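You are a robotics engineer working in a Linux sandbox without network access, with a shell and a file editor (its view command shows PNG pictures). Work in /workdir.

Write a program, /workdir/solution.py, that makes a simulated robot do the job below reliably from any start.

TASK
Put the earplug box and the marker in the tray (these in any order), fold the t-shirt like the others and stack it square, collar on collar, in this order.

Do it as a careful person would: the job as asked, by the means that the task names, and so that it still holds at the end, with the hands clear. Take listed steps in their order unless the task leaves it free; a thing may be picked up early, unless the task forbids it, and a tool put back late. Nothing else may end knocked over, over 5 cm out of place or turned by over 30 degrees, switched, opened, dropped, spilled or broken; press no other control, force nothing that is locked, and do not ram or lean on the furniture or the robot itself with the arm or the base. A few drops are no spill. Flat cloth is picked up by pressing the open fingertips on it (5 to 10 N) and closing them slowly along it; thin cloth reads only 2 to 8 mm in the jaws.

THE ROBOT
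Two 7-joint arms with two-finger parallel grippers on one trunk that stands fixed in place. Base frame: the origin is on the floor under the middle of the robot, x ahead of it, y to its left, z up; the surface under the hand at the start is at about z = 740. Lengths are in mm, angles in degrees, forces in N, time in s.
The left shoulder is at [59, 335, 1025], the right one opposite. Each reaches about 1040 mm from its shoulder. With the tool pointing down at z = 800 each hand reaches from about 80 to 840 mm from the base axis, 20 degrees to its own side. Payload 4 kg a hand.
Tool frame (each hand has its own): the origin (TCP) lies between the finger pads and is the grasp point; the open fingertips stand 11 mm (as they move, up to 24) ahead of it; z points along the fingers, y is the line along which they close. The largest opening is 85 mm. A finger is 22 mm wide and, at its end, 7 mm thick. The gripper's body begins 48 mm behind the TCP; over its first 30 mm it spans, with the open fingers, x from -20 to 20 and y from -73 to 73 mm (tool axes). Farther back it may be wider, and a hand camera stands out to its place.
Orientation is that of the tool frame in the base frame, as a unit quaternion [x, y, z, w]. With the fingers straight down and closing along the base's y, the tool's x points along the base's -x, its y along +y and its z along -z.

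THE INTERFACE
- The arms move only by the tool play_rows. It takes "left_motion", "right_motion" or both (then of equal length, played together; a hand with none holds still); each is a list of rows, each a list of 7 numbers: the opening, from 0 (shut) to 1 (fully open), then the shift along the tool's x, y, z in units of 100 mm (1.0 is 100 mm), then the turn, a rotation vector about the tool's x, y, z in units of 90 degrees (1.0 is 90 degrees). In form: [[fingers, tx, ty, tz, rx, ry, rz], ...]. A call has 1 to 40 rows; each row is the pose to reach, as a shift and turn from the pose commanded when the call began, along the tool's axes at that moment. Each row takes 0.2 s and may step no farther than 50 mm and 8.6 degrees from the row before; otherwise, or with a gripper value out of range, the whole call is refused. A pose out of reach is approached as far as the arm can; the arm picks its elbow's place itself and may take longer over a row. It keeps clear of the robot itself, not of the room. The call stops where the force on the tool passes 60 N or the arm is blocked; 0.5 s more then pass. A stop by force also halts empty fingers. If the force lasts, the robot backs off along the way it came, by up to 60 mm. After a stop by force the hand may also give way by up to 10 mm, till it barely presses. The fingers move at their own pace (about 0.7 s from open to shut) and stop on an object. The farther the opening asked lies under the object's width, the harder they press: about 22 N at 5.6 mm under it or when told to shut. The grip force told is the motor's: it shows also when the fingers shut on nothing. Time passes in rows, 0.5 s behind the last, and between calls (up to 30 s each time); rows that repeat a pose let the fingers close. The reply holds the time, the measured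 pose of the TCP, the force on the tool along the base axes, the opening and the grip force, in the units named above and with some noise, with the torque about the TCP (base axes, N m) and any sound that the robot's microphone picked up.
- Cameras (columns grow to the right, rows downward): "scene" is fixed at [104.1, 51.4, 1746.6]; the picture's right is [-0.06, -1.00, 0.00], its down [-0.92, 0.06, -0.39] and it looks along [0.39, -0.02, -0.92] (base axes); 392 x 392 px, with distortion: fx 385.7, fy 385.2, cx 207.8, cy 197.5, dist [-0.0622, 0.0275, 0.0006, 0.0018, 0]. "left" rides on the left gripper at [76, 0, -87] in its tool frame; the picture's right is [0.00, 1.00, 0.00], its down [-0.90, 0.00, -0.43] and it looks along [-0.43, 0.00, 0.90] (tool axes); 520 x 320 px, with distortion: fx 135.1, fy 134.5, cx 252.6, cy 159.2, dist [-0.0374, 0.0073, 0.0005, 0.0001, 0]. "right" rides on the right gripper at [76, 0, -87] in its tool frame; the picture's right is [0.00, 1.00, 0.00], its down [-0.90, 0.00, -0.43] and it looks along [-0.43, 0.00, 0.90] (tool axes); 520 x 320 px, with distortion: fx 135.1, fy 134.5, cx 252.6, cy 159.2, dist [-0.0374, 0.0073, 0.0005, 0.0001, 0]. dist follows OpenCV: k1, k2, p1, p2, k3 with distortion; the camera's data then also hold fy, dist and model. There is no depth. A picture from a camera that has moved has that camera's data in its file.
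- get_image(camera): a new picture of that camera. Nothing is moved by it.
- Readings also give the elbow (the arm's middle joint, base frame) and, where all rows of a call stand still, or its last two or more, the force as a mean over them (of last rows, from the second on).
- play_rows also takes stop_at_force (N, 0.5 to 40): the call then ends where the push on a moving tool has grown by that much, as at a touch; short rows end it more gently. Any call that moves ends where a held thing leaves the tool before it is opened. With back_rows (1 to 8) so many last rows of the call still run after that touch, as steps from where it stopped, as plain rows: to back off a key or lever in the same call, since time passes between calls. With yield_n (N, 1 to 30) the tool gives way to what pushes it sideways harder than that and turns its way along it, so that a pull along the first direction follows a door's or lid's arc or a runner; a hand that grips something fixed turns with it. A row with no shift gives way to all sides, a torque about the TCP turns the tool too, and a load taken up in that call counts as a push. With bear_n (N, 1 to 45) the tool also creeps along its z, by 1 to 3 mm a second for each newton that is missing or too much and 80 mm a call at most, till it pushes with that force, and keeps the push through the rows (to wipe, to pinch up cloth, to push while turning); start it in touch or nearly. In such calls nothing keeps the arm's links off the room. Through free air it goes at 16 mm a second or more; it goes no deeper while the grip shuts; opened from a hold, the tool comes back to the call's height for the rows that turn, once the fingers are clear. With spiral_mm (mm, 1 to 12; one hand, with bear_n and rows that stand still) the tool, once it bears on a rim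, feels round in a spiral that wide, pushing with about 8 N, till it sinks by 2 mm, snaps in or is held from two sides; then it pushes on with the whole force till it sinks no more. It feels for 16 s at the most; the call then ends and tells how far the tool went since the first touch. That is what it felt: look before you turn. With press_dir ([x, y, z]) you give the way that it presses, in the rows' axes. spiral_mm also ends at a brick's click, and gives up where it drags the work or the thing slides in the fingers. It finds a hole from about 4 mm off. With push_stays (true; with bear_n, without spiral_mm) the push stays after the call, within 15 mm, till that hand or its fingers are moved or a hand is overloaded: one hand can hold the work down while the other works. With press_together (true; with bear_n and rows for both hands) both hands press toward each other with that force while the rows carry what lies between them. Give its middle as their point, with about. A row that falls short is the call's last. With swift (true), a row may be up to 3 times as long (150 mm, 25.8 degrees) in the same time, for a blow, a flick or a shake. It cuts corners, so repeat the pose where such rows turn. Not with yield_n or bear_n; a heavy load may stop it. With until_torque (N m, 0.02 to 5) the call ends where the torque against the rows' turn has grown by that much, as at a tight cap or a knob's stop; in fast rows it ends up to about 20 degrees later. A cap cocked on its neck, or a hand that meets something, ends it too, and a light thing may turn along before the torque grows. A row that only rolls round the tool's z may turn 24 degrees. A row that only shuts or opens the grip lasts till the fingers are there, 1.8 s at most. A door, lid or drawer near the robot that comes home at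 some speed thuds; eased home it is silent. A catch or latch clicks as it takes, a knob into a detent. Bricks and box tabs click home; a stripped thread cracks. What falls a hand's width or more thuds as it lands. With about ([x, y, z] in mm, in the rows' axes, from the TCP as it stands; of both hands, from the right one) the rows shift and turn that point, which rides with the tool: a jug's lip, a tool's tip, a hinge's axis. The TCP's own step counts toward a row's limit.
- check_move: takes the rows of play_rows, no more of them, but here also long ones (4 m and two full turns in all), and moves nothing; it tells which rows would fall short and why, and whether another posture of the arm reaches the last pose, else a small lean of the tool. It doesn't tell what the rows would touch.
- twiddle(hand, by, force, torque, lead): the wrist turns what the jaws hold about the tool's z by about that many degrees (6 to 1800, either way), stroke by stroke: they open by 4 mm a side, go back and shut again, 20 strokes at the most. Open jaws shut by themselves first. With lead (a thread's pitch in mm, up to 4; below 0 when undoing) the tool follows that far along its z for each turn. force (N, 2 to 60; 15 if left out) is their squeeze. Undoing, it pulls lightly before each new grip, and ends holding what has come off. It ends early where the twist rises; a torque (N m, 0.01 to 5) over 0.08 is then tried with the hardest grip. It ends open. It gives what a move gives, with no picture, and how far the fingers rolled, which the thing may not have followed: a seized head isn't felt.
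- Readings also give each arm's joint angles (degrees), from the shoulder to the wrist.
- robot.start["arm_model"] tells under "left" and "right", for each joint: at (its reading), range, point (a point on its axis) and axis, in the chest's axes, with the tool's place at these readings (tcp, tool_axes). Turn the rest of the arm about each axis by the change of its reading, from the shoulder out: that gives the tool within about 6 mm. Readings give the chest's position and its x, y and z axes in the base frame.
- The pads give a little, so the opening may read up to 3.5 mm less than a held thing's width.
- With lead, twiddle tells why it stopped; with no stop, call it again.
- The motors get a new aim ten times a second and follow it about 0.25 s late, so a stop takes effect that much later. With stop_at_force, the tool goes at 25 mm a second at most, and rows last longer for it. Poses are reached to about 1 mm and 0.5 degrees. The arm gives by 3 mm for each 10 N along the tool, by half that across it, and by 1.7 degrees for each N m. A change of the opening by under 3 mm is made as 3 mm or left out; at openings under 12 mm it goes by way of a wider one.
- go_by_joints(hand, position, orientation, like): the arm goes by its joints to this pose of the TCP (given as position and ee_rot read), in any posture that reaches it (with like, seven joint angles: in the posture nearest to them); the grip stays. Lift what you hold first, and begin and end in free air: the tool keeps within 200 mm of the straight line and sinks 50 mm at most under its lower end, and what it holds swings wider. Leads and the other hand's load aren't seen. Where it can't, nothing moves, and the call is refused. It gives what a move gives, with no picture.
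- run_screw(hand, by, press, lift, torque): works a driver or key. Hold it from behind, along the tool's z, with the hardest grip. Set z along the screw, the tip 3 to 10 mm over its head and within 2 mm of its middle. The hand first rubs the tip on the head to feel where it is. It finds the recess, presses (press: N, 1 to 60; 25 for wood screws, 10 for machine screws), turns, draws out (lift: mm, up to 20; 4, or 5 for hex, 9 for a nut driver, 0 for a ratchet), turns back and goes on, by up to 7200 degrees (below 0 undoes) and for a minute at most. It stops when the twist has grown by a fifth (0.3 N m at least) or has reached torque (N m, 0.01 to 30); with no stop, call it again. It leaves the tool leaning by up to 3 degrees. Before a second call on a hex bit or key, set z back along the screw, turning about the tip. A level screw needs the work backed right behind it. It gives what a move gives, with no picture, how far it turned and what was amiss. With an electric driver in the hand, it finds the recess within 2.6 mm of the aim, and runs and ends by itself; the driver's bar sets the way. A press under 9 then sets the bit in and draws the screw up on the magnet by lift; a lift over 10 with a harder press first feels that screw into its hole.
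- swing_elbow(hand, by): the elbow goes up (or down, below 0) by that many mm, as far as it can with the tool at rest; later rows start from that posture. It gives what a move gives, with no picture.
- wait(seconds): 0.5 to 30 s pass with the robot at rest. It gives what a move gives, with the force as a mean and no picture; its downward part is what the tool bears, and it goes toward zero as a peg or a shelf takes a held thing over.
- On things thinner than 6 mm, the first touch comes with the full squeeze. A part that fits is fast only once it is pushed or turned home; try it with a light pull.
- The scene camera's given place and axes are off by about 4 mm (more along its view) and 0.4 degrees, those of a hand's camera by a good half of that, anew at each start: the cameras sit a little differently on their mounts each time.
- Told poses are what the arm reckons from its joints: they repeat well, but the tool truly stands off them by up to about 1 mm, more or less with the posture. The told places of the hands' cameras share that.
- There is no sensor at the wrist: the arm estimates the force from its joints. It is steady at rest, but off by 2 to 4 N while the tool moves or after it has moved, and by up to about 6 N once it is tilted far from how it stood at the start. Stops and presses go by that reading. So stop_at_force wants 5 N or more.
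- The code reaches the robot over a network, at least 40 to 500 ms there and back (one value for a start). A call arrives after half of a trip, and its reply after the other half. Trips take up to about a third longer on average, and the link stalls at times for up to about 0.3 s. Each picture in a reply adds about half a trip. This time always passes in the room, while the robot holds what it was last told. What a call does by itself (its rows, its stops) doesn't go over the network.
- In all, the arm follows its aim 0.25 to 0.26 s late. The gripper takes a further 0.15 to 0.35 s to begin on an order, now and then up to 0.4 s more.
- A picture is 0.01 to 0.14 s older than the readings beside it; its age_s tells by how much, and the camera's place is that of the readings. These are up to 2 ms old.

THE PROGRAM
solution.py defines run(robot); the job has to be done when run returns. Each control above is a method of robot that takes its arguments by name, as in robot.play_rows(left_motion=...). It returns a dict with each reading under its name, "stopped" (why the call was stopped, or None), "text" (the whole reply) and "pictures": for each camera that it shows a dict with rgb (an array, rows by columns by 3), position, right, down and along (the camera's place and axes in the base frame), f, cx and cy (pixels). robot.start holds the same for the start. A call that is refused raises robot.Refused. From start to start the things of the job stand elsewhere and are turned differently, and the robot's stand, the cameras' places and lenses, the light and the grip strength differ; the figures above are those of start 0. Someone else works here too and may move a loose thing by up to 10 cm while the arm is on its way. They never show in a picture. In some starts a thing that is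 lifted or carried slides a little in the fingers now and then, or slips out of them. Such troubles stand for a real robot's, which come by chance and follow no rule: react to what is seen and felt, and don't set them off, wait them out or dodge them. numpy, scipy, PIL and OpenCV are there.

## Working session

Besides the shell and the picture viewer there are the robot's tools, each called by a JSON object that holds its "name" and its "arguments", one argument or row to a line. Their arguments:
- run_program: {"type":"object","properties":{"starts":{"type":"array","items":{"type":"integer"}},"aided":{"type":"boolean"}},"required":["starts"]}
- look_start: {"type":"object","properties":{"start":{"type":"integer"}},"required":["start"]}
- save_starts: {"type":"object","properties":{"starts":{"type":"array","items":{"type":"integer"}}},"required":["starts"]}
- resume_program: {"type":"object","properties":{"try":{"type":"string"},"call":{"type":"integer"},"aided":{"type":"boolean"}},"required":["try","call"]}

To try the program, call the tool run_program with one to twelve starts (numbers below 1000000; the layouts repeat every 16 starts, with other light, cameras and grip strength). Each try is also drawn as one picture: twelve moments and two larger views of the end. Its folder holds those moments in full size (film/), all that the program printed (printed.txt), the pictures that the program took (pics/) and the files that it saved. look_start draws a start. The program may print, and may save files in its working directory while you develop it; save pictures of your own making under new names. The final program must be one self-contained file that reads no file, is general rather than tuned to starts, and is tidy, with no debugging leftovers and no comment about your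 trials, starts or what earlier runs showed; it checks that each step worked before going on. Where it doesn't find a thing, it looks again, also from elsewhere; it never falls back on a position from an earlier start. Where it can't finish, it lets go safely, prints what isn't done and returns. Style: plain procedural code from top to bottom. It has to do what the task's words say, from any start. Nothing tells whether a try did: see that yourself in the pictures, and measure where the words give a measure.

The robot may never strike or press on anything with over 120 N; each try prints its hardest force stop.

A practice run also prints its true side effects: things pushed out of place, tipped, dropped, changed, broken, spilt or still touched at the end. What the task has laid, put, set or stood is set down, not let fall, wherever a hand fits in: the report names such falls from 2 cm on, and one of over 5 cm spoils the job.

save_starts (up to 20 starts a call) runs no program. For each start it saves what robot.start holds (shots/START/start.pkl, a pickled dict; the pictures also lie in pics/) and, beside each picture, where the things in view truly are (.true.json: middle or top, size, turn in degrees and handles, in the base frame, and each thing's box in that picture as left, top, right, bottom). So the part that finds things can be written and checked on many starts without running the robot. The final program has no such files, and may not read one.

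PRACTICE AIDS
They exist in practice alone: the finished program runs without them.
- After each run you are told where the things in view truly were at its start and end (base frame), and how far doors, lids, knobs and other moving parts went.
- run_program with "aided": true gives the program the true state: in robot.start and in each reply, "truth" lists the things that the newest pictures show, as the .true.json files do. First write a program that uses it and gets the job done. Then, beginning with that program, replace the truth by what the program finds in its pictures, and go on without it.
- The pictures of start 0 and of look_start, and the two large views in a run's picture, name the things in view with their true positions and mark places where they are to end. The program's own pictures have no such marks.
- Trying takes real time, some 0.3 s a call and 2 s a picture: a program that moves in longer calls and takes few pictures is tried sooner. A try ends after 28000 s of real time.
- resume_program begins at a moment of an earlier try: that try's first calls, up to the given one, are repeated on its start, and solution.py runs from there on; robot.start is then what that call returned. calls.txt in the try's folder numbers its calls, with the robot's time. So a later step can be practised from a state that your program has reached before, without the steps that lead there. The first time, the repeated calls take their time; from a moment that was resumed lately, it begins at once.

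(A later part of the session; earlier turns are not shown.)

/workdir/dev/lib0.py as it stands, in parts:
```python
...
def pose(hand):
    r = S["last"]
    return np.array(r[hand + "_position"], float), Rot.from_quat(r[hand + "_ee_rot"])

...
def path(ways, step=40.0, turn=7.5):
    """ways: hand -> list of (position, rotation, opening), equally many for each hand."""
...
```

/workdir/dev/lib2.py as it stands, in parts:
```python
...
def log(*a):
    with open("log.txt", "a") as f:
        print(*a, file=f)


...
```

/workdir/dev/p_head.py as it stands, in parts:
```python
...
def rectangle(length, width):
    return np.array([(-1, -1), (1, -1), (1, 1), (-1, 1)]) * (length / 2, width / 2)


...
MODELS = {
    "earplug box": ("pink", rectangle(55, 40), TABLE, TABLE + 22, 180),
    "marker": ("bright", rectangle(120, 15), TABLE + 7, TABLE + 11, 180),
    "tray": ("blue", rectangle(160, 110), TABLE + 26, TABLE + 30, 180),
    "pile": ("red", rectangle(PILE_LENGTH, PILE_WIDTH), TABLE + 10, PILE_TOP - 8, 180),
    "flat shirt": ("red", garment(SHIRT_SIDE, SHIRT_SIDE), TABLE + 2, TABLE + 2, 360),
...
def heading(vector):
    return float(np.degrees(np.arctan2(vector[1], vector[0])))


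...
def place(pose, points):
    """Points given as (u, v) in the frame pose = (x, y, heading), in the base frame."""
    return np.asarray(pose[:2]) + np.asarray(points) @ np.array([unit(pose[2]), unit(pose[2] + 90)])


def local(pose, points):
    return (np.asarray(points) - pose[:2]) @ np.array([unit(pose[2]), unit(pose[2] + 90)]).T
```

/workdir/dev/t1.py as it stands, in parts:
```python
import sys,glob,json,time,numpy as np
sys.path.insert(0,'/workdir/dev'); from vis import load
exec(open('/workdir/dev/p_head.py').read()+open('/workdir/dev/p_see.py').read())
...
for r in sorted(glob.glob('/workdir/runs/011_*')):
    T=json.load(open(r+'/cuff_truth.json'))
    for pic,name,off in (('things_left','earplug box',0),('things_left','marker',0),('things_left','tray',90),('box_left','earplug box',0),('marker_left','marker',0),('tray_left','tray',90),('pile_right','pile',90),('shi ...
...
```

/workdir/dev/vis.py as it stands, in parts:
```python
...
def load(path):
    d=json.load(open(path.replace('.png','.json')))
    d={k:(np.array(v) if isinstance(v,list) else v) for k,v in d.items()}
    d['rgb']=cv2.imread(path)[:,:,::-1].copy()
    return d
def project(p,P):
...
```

View /tmp/s.png

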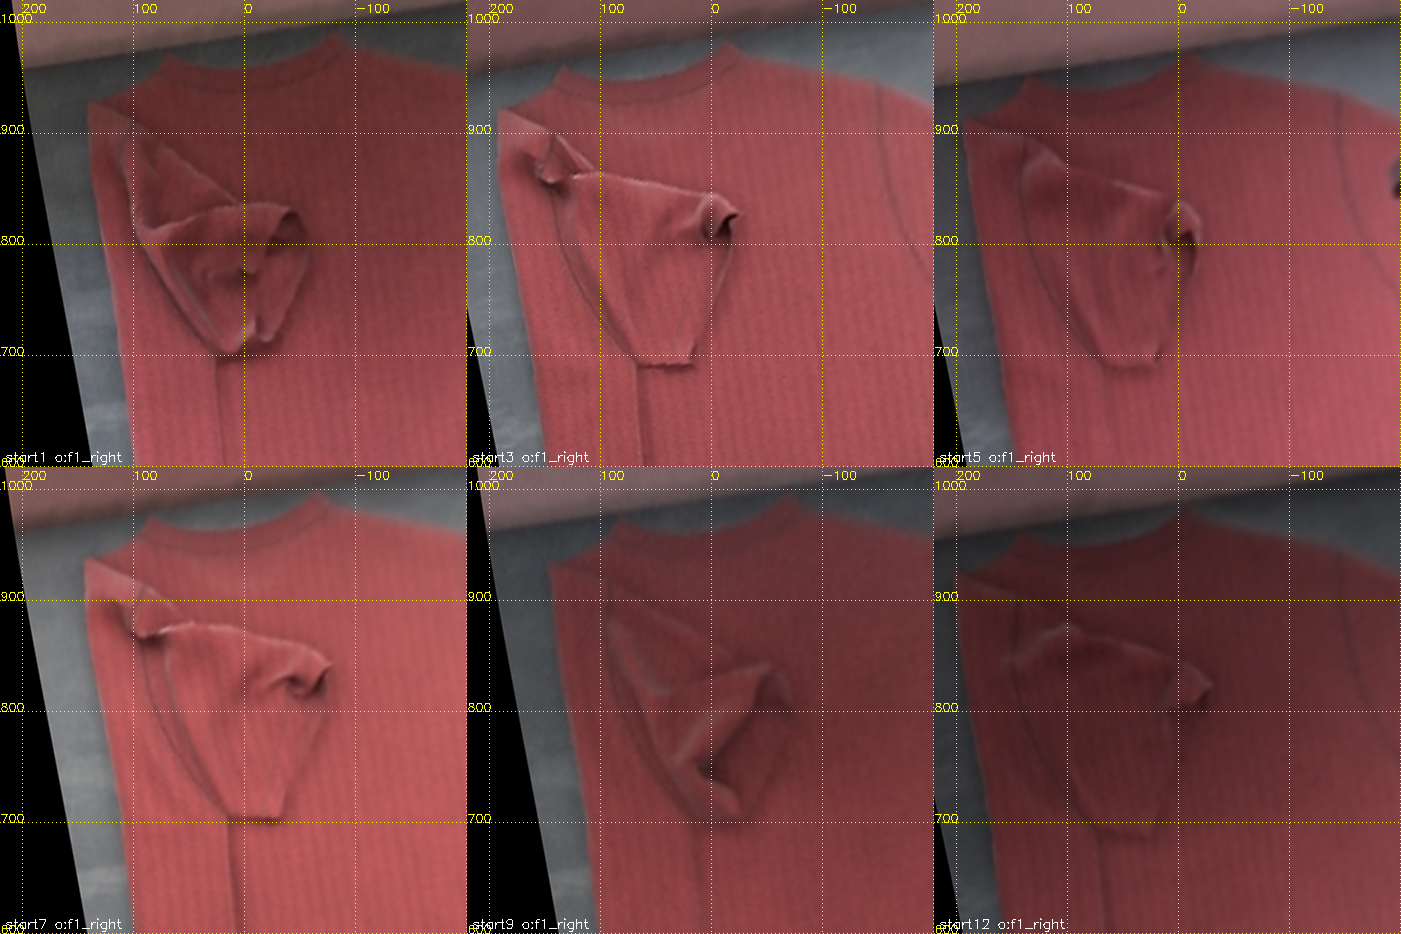

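```bash
cd /workdir; a=""; for s in 1 3 5 8 9 10 12 4; do a="$a run=009_start$s o:f3_right"; done; python3 dev/show.py 009_start1 4 box=350,800,-270,180,1.2 z=760 $a; cp /tmp/s.png /tmp/s1.png; a=""; for s in 1 3 5 8 9 10 12 4; do a="$a run=009_start$s o:f2_right"; done; python3 dev/show.py 009_start1 4 box=230,520,-270,180,1.2 z=750 $a; python3 -c "
import cv2,numpy as np
cv2.imwrite('/tmp/s.png',np.vstack([cv2.imread('/tmp/s1.png'),cv2.imread('/tmp/s.png')]))"
```

```text
(no output)
```

View /tmp/s.png

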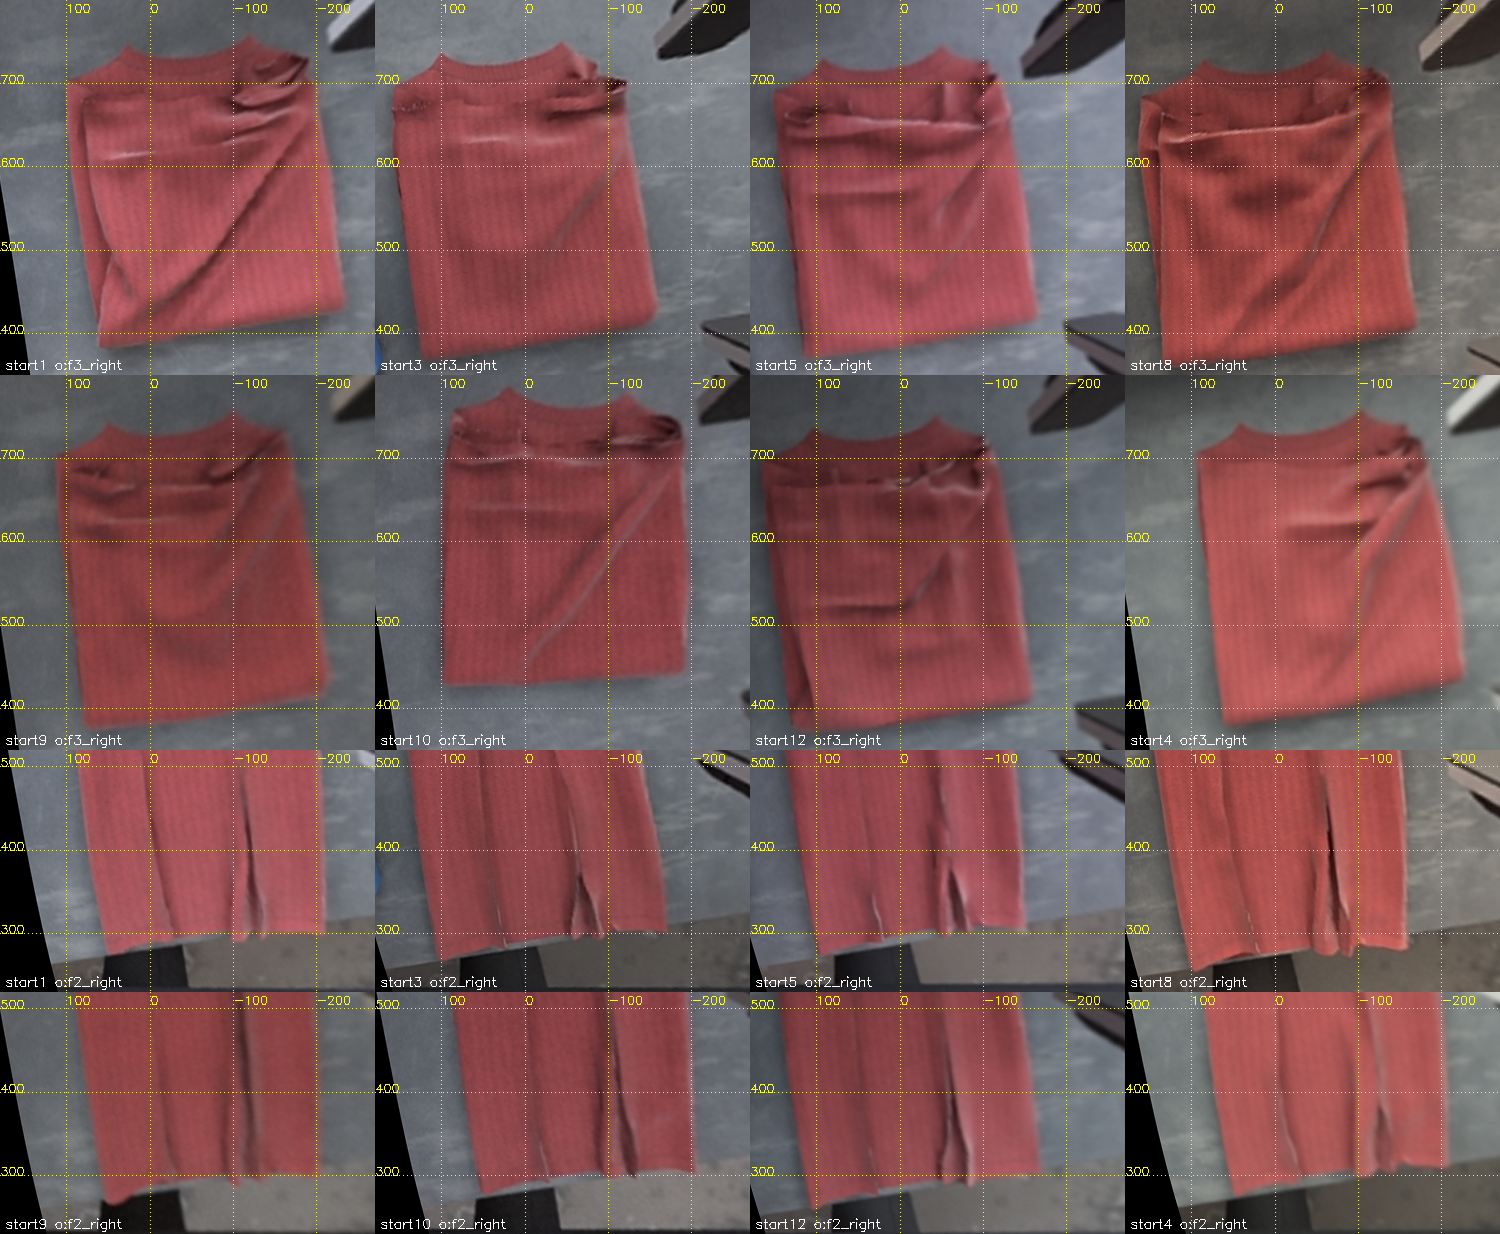

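```bash
cd /workdir; cat > /tmp/d.py <<'E'
import sys,re,numpy as np,cv2
sys.path.insert(0,'/workdir/dev'); from vis import *
ims=[]
for s in (1,3,4,5,7,8,9,10,12):
    r=f'/workdir/runs/009_start{s}'
    m=re.search(r"laid \{'folded red t-shirt': \(\[([-\d.]+), ([-\d.]+), [\d.]+\], ([-\d.]+)",open(r+'/log.txt').read())
    cx,cy,a=map(float,m.groups()); a=np.radians(a+90)
    u=np.array([np.cos(a),np.sin(a)]); v=np.array([-u[1],u[0]])
    p=load(r+'/laid_right.png')
    U,V=np.meshgrid(np.arange(240,-240,-1.1),np.arange(240,-240,-1.1),indexing='ij')
    xy=np.array([cx,cy])+U[...,None]*u+V[...,None]*v
    c,rw=project(p,np.dstack([xy,np.full(U.shape,803.)]))
    im=cv2.remap(p['rgb'][:,:,::-1].copy(),c.astype('f4'),rw.astype('f4'),cv2.INTER_CUBIC)
    cv2.rectangle(im,(int((240-143)/1.1),int((240-186)/1.1)),(int((240+143)/1.1),int((240+186)/1.1)),(0,255,0),1)
    cv2.putText(im,str(s),(5,20),0,.7,(255,255,255)); ims.append(im)
cv2.imwrite('/tmp/s.png',np.vstack([np.hstack(ims[i:i+3]) for i in range(0,9,3)]))
E
python3 /tmp/d.py
```

```text
(no output)
```

View /tmp/s.png

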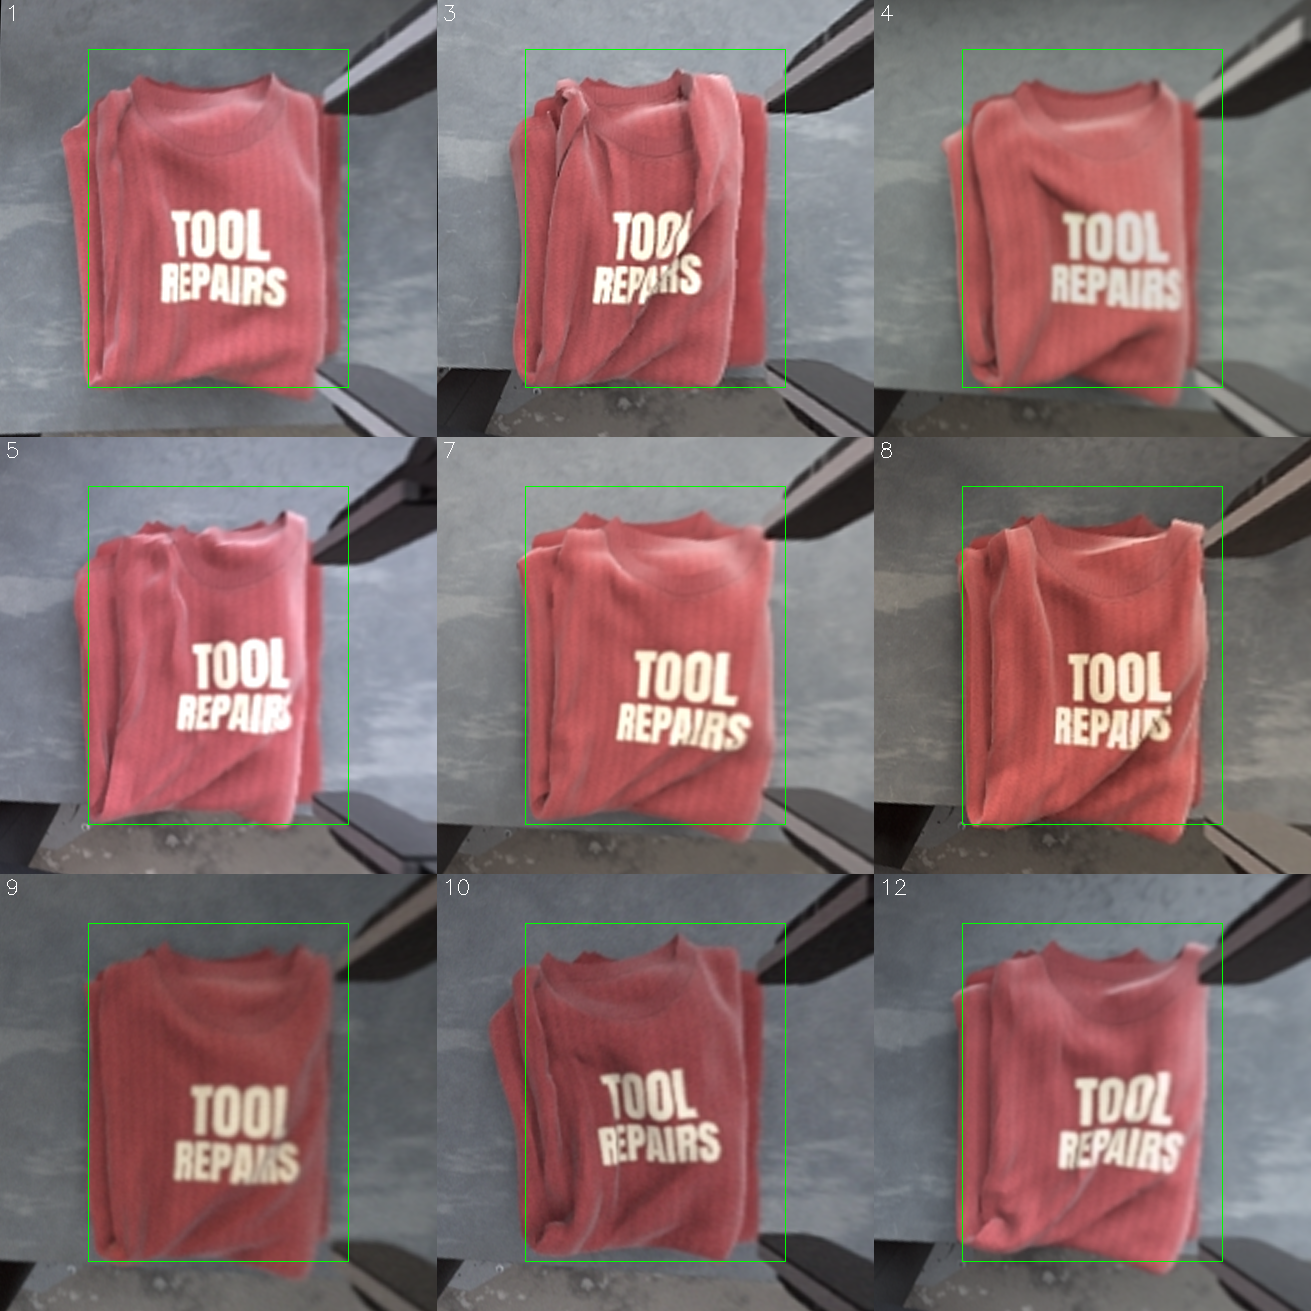

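```bash
cd /workdir; for r in runs/005_* runs/006_* runs/007_* runs/008_* runs/009_*; do echo -n "${r:5} "; python3 - "$r" <<'E'
import sys,re
L=open(sys.argv[1]+'/log.txt').read().split('\n')
out=[];prev={}
for l in L:
    cur=[]
    for h,w in re.findall(r'\| (\w) .*? w([\d.]+)',l):
        w=float(w)
        if w<18 and prev.get(h,0)>w+15: cur.append('%s%.0f>%.1f'%(h,prev[h],w))
        prev[h]=w
    if cur: out.append('/'.join(cur))
print(' '.join(out[-4:]))
E
done; grep -n "def \|VARIANTS" dev/e3.py dev/e4.py dev/e5.py | cut -c1-260
```

```text
005_start1 l40>17.7 l25>2.8/r24>0.9 r51>0.0/l51>0.0
005_start10 l40>17.5 l24>2.0/r24>0.0 r50>0.0/l50>0.0
005_start3 l42>17.7 l20>2.5/r19>0.0 r47>0.0/l47>0.0
005_start4 l41>17.7 l34>3.2/r33>2.9 r33>0.0/l34>0.0
005_start5 l40>17.6 l25>1.9/r25>0.0 r42>0.0/l43>0.0
005_start7 l41>17.7 l25>3.2/r25>0.0 r43>0.0/l42>0.0
005_start8 l40>17.7 l26>2.0/r26>3.7 r26>0.0/l26>0.0
005_start9 l40>17.6 l19>1.6/r19>0.0 r38>0.0/l38>0.0
006_start1 l38>4.3 r33>2.5 l38>7.1/r38>4.0 r54>7.1
006_start10 r33>2.0 l38>5.0/r38>6.9 l53>6.9/r53>7.3 r54>0.0
006_start3 l31>5.3 r32>2.5 l38>4.0/r38>6.5 r53>0.0
006_start4 l34>4.0 r33>1.5 l38>3.6/r38>4.0 r53>0.0
006_start5 l38>4.0 r34>2.4 l38>7.7/r38>4.0 r53>0.0
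006_start7 l37>4.0 r34>2.1 l38>8.0/r38>4.0 r53>5.5
006_start8 r33>2.0 l38>4.4/r38>6.8 l53>6.5/r53>7.5 r54>0.0
006_start9 r34>2.0 l44>6.5/r44>3.2 l20>0.0/r20>0.0 r53>5.9
007_start1 r33>2.5 l38>6.8/r38>8.1 l50>8.1/r50>8.4 r46>8.4
007_start10 r33>2.0 l37>7.6/r38>7.3 l52>7.3/r51>6.3 r85>0.0
007_start11 r33>2.4 l38>5.9/r38>7.3 l50>0.0/r50>0.0 r46>8.0
007_start12 r46>7.1 r46>6.0 r49>2.0 r46>6.0
007_start3 l38>4.3 r34>1.9 l38>4.0/r38>4.0 r46>8.1
007_start4 l37>5.5 r32>2.1 l37>7.2/r38>6.5 r46>8.0
007_start5 r33>1.9 l37>7.2/r38>7.7 l50>8.0/r50>7.7 r46>7.2
007_start7 r46>6.8 r46>9.1 r51>3.6 r46>6.8
007_start8 r46>8.5 r48>4.1 r46>7.1 r46>5.4
007_start9 r46>6.5 r46>6.8 r48>3.6 r46>6.8
008_start1 l50>0.0/r50>0.0
008_start3 r50>0.0/l50>0.0
009_start1 l38>4.3 r34>2.5 l38>6.5/r38>8.1 l50>7.1/r50>11.2
009_start10 l38>4.0 r33>2.3 l37>7.6/r38>7.3 l58>6.3/r58>13.9
009_start12 l37>5.3 r33>2.0 l38>6.0/r38>4.8 r50>6.8/l50>7.1
009_start3 l37>4.7 r33>2.8 l38>8.7/r38>5.6 r50>10.5/l50>2.8
009_start4 l38>3.6 r33>2.1 l37>8.0/r38>4.4 l50>6.8/r50>8.7
009_start5 l38>4.5 r33>3.5 l38>5.6/r38>6.7 r50>8.0/l50>8.8
009_start7 l37>4.0 r32>2.1 l38>6.5/r38>7.6 l50>7.2/r50>7.6
009_start8 l37>4.8 r33>2.0 l32>4.4/r32>6.1 r43>6.8/l43>6.8
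009_start9 l37>5.2 r33>1.6 l32>4.3/r32>6.8 l43>6.5/r43>7.6
dev/e3.py:2:def fold_arc(s, e, height, n, power=1.5):
dev/e3.py:13:def side_fold(o, axis, side, P, drag=0.0, half=140.0):
dev/e3.py:60:def survey(xy, name, axis=9):
dev/e3.py:66:def half_fold(o, axis, P, pull=290.0):
dev/e3.py:99:def page_flip(axis, P):
dev/e3.py:128:VARIANTS = {1: {}, 3: dict(inset=14), 4: dict(inset=28, cuff=45), 5: dict(back=40, cuff=45, out2=-2), 7: dict(stroke=10, rise=15, zr=18, back=40),
dev/e3.py:132:def run(robot):
dev/e3.py:134:    P = {**BASE, **VARIANTS[which(robot)]}
dev/e4.py:2:def fold_arc(s, e, height, n, power=1.5):
dev/e4.py:13:def take(grips, **kw):
dev/e4.py:18:def release(ends, way, opening=24, stroke=40):
dev/e4.py:24:def side_fold(o, axis, side, P, drag=0.0, half=140.0):
dev/e4.py:74:def survey(xy, name, axis=9):
dev/e4.py:81:def half_fold(o, axis, P):
dev/e4.py:110:def packet(axis):
dev/e4.py:117:def pile():
dev/e4.py:123:def edge_grip(edge, inward, head, lean=(0, 0), inset=45, out=8):
dev/e4.py:129:def final_look():
dev/e4.py:136:def page_flip(axis, P):
dev/e4.py:155:def spin(axis, P):
dev/e4.py:177:def flip_drag(axis, P):
dev/e4.py:212:VARIANTS = {1: {}, 3: dict(lead=120, out=-2, side2=35), 4: dict(how=spin, inset=30, cuff=38), 5: dict(how=spin, lead=90, back=30, out2=-4, inset2=42), 7: dict(how=spin, end=-1, hem_u=28),
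dev/e4.py:216:def run(robot):
dev/e4.py:225:def main(robot):
dev/e4.py:227:    P = {**BASE, **VARIANTS[which(robot)]}
dev/e5.py:2:def half_fold(o, axis, P):
dev/e5.py:31:def packet(axis):
dev/e5.py:39:def pile():
dev/e5.py:45:def edge_grip(edge, inward, head, lean=(0, 0), inset=42, out=8, floor=TABLE):
dev/e5.py:51:def pile_look(name):
dev/e5.py:58:def flip(axis, P):
dev/e5.py:82:def drag(edge, ax, to, ax2, lift, floor0, floor1, name, inset=38):
dev/e5.py:110:def mid_drag(axis, P, name="end", floor=TABLE):
dev/e5.py:116:def corners(axis, P):
dev/e5.py:128:def push_pile(axis, P):
dev/e5.py:143:VARIANTS = {1: {}, 3: dict(flip=False), 4: dict(flip=False, lift=110), 5: dict(high=0.5, travel=2.2, lift=90), 7: dict(flip=False, how=corners, lift=80), 8: dict(how=corners, lift=80, high=0.95, travel=2.0),
dev/e5.py:147:def run(robot):
dev/e5.py:156:def main(robot):
dev/e5.py:158:    P = {**BASE, **VARIANTS[which(robot)]}
```

```bash
cd /workdir; cat > /tmp/d.py <<'E'
import json,glob,numpy as np
exec(open('/workdir/dev/p_head.py').read())
for i in range(16):
    T={}
    for f in glob.glob(f'/workdir/shots/{i}/pics/*.true.json'):
        for t in json.load(open(f))['things']: T[t['name']]=t
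    c=np.array(T['red t-shirt']['own_corners'])[:,:2]; pose=np.r_[(c[0]+c[1])/2,heading(c[1]-c[0])-90]
    out=[]
    for n,off in (('tray',90),('earplug box',0),('marker',0)):
        t=T[n]; q=local(pose,place((*t['centre'][:2],t['yaw']+off),MODELS[n][1]))
        out.append('%s %s yaw %d vmin %d u %d..%d'%(n[:4],np.round(t['centre'][:2]).astype(int),t['yaw'],q[:,1].min(),q[:,0].min(),q[:,0].max()))
    print(i,pose.round(0),'target v',local(pose,[420,-25]).round()[1],*out)
E
python3 /tmp/d.py; cat runs/009_start5/printed.txt | head; ls runs/009_start5/pics | head -5; sed -n 1,12p runs/009_start5/calls.txt | cut -c1-200
```

```text
0 [ 381. -280.    9.] target v 246.0 tray [455 256] yaw -96 vmin 444 u 65..248 earp [374  43] yaw -43 vmin 286 u 11..76 mark [580  36] yaw 4 vmin 268 u 185..306
1 [ 331. -280.    9.] target v 238.0 tray [381 245] yaw -95 vmin 438 u 40..222 earp [321  70] yaw -39 vmin 313 u 11..78 mark [447  79] yaw 16 vmin 322 u 110..231
2 [ 331. -230.    9.] target v 189.0 tray [485 351] yaw -103 vmin 468 u 148..337 earp [350 156] yaw -76 vmin 349 u 56..101 mark [520 222] yaw 3 vmin 403 u 196..317
3 [ 331. -280.    9.] target v 238.0 tray [415 249] yaw -74 vmin 445 u 79..252 earp [377 118] yaw -53 vmin 352 u 77..138 mark [510 136] yaw -3 vmin 363 u 181..302
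4 [ 331. -280.    9.] target v 238.0 tray [465 273] yaw -63 vmin 448 u 125..312 earp [444  25] yaw -87 vmin 254 u 136..182 mark [548  89] yaw -6 vmin 307 u 212..331
5 [ 331. -280.    9.] target v 238.0 tray [381 263] yaw -70 vmin 459 u 45..223 earp [333  60] yaw -85 vmin 306 u 33..77 mark [452 113] yaw -32 vmin 324 u 130..231
6 [ 331. -230.    9.] target v 189.0 tray [386 297] yaw -77 vmin 451 u 53..220 earp [352 100] yaw -91 vmin 292 u 48..97 mark [457  96] yaw -16 vmin 270 u 118..233
7 [ 331. -280.    9.] target v 238.0 tray [383 264] yaw -44 vmin 437 u 39..233 earp [453  65] yaw -32 vmin 288 u 140..208 mark [583  92] yaw 21 vmin 308 u 247..367
8 [ 331. -280.    9.] target v 238.0 tray [385 252] yaw -96 vmin 443 u 45..228 earp [340  40] yaw -85 vmin 286 u 37..81 mark [449 105] yaw -28 vmin 320 u 124..229
9 [ 331. -280.    9.] target v 238.0 tray [384 252] yaw -62 vmin 439 u 42..229 earp [378 101] yaw -36 vmin 335 u 72..139 mark [540  83] yaw 28 vmin 299 u 204..322
10 [ 331. -280.    9.] target v 238.0 tray [401 279] yaw -112 vmin 452 u 59..253 earp [388  90] yaw -55 vmin 323 u 84..144 mark [602 123] yaw -6 vmin 332 u 270..390
11 [ 331. -280.    9.] target v 238.0 tray [433 269] yaw -68 vmin 455 u 96..277 earp [385 140] yaw -76 vmin 377 u 96..141 mark [485  64] yaw -8 vmin 291 u 146..265
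12 [ 331. -280.    9.] target v 238.0 tray [421 264] yaw -73 vmin 457 u 87..260 earp [346  16] yaw -36 vmin 256 u 27..94 mark [546 116] yaw 9 vmin 349 u 214..334
13 [ 331. -280.    9.] target v 238.0 tray [438 282] yaw -61 vmin 459 u 99..287 earp [373 141] yaw -89 vmin 379 u 83..131 mark [540  50] yaw 16 vmin 278 u 197..318
14 [ 331. -280.    9.] target v 238.0 tray [451 271] yaw -92 vmin 456 u 115..294 earp [389 124] yaw -33 vmin 357 u 86..154 mark [528 104] yaw 11 vmin 339 u 194..315
15 [ 331. -280.    9.] target v 238.0 tray [405 270] yaw -106 vmin 447 u 63..254 earp [362 144] yaw -46 vmin 379 u 64..129 mark [475  45] yaw -6 vmin 275 u 133..253
000_left.json
000_left.png
000_right.json
000_right.png
000_scene.json
1 3.6 s play_rows
2 5.7 s play_rows
3 10.0 s play_rows
4 11.3 s play_rows
5 12.6 s play_rows
6 15.0 s play_rows
7 16.4 s play_rows
8 21.1 s play_rows
9 22.5 s play_rows
10 23.7 s play_rows
11 27.1 s play_rows
12 27.2 s get_image
```

```bash
cd /workdir; cat > /tmp/d.py <<'E'
import sys,re,json,glob,numpy as np,cv2
sys.path.insert(0,'/workdir/dev'); from vis import *
ims=[]
for s in (0,2,4,6,8,11):
    r=f'/workdir/runs/011_start{s}'
    T=json.load(open(r+'/cuff_truth.json')); t=T['folded red t-shirt']; print(t,T.get('lower'))
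    cx,cy=t['centre'][:2]; a=np.radians(t['yaw']+90)
    u=np.array([np.cos(a),np.sin(a)]); v=np.array([-u[1],u[0]])
    p=load(r+'/pile_right.png')
    U,V=np.meshgrid(np.arange(220,-220,-1.),np.arange(220,-220,-1.),indexing='ij')
    xy=np.array([cx,cy])+U[...,None]*u+V[...,None]*v
    c,rw=project(p,np.dstack([xy,np.full(U.shape,772.)]))
    im=cv2.remap(p['rgb'][:,:,::-1].copy(),c.astype('f4'),rw.astype('f4'),cv2.INTER_CUBIC)
    cv2.rectangle(im,(220-143,220-186),(220+143,220+186),(0,255,0),1)
    cv2.putText(im,str(s),(5,20),0,.7,(255,255,255)); ims.append(im)
cv2.imwrite('/tmp/s.png',np.vstack([np.hstack(ims[i:i+3]) for i in range(0,6,3)]))
E
python3 /tmp/d.py | cut -c1-420
```

```text
{'name': 'folded red t-shirt', 'centre': [708.0, -731.0, 769.0], 'size': [286.0, 372.0, 20.0], 'yaw': -85.0, 'tilt': 0, 'foot_top_z': [760.0, 779.0]} {'name': 'folded red t-shirt', 'centre': [714.0, -725.0, 750.0], 'size': [286.0, 372.0, 20.0], 'yaw': -88.0, 'tilt': 0, 'foot_top_z': [740.0, 760.0]}
{'name': 'folded red t-shirt', 'centre': [633.0, -684.0, 769.0], 'size': [286.0, 372.0, 20.0], 'yaw': -78.0, 'tilt': 0, 'foot_top_z': [760.0, 779.0]} {'name': 'folded red t-shirt', 'centre': [638.0, -677.0, 750.0], 'size': [286.0, 372.0, 20.0], 'yaw': -80.0, 'tilt': 0, 'foot_top_z': [740.0, 760.0]}
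{'name': 'folded red t-shirt', 'centre': [650.0, -715.0, 769.0], 'size': [286.0, 372.0, 20.0], 'yaw': -89.0, 'tilt': 0, 'foot_top_z': [760.0, 779.0]} {'name': 'folded red t-shirt', 'centre': [656.0, -709.0, 750.0], 'size': [286.0, 372.0, 20.0], 'yaw': -92.0, 'tilt': 0, 'foot_top_z': [740.0, 760.0]}
{'name': 'folded red t-shirt', 'centre': [609.0, -661.0, 769.0], 'size': [286.0, 372.0, 20.0], 'yaw': -80.0, 'tilt': 0, 'foot_top_z': [760.0, 779.0]} {'name': 'folded red t-shirt', 'centre': [615.0, -655.0, 750.0], 'size': [286.0, 372.0, 20.0], 'yaw': -83.0, 'tilt': 0, 'foot_top_z': [740.0, 760.0]}
{'name': 'folded red t-shirt', 'centre': [614.0, -728.0, 769.0], 'size': [286.0, 372.0, 20.0], 'yaw': -76.0, 'tilt': 0, 'foot_top_z': [760.0, 779.0]} {'name': 'folded red t-shirt', 'centre': [619.0, -721.0, 750.0], 'size': [286.0, 372.0, 20.0], 'yaw': -79.0, 'tilt': 0, 'foot_top_z': [740.0, 760.0]}
{'name': 'folded red t-shirt', 'centre': [694.0, -748.0, 769.0], 'size': [286.0, 372.0, 20.0], 'yaw': -82.0, 'tilt': 0, 'foot_top_z': [760.0, 779.0]} {'name': 'folded red t-shirt', 'centre': [700.0, -742.0, 750.0], 'size': [286.0, 372.0, 20.0], 'yaw': -84.0, 'tilt': 0, 'foot_top_z': [740.0, 760.0]}
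```

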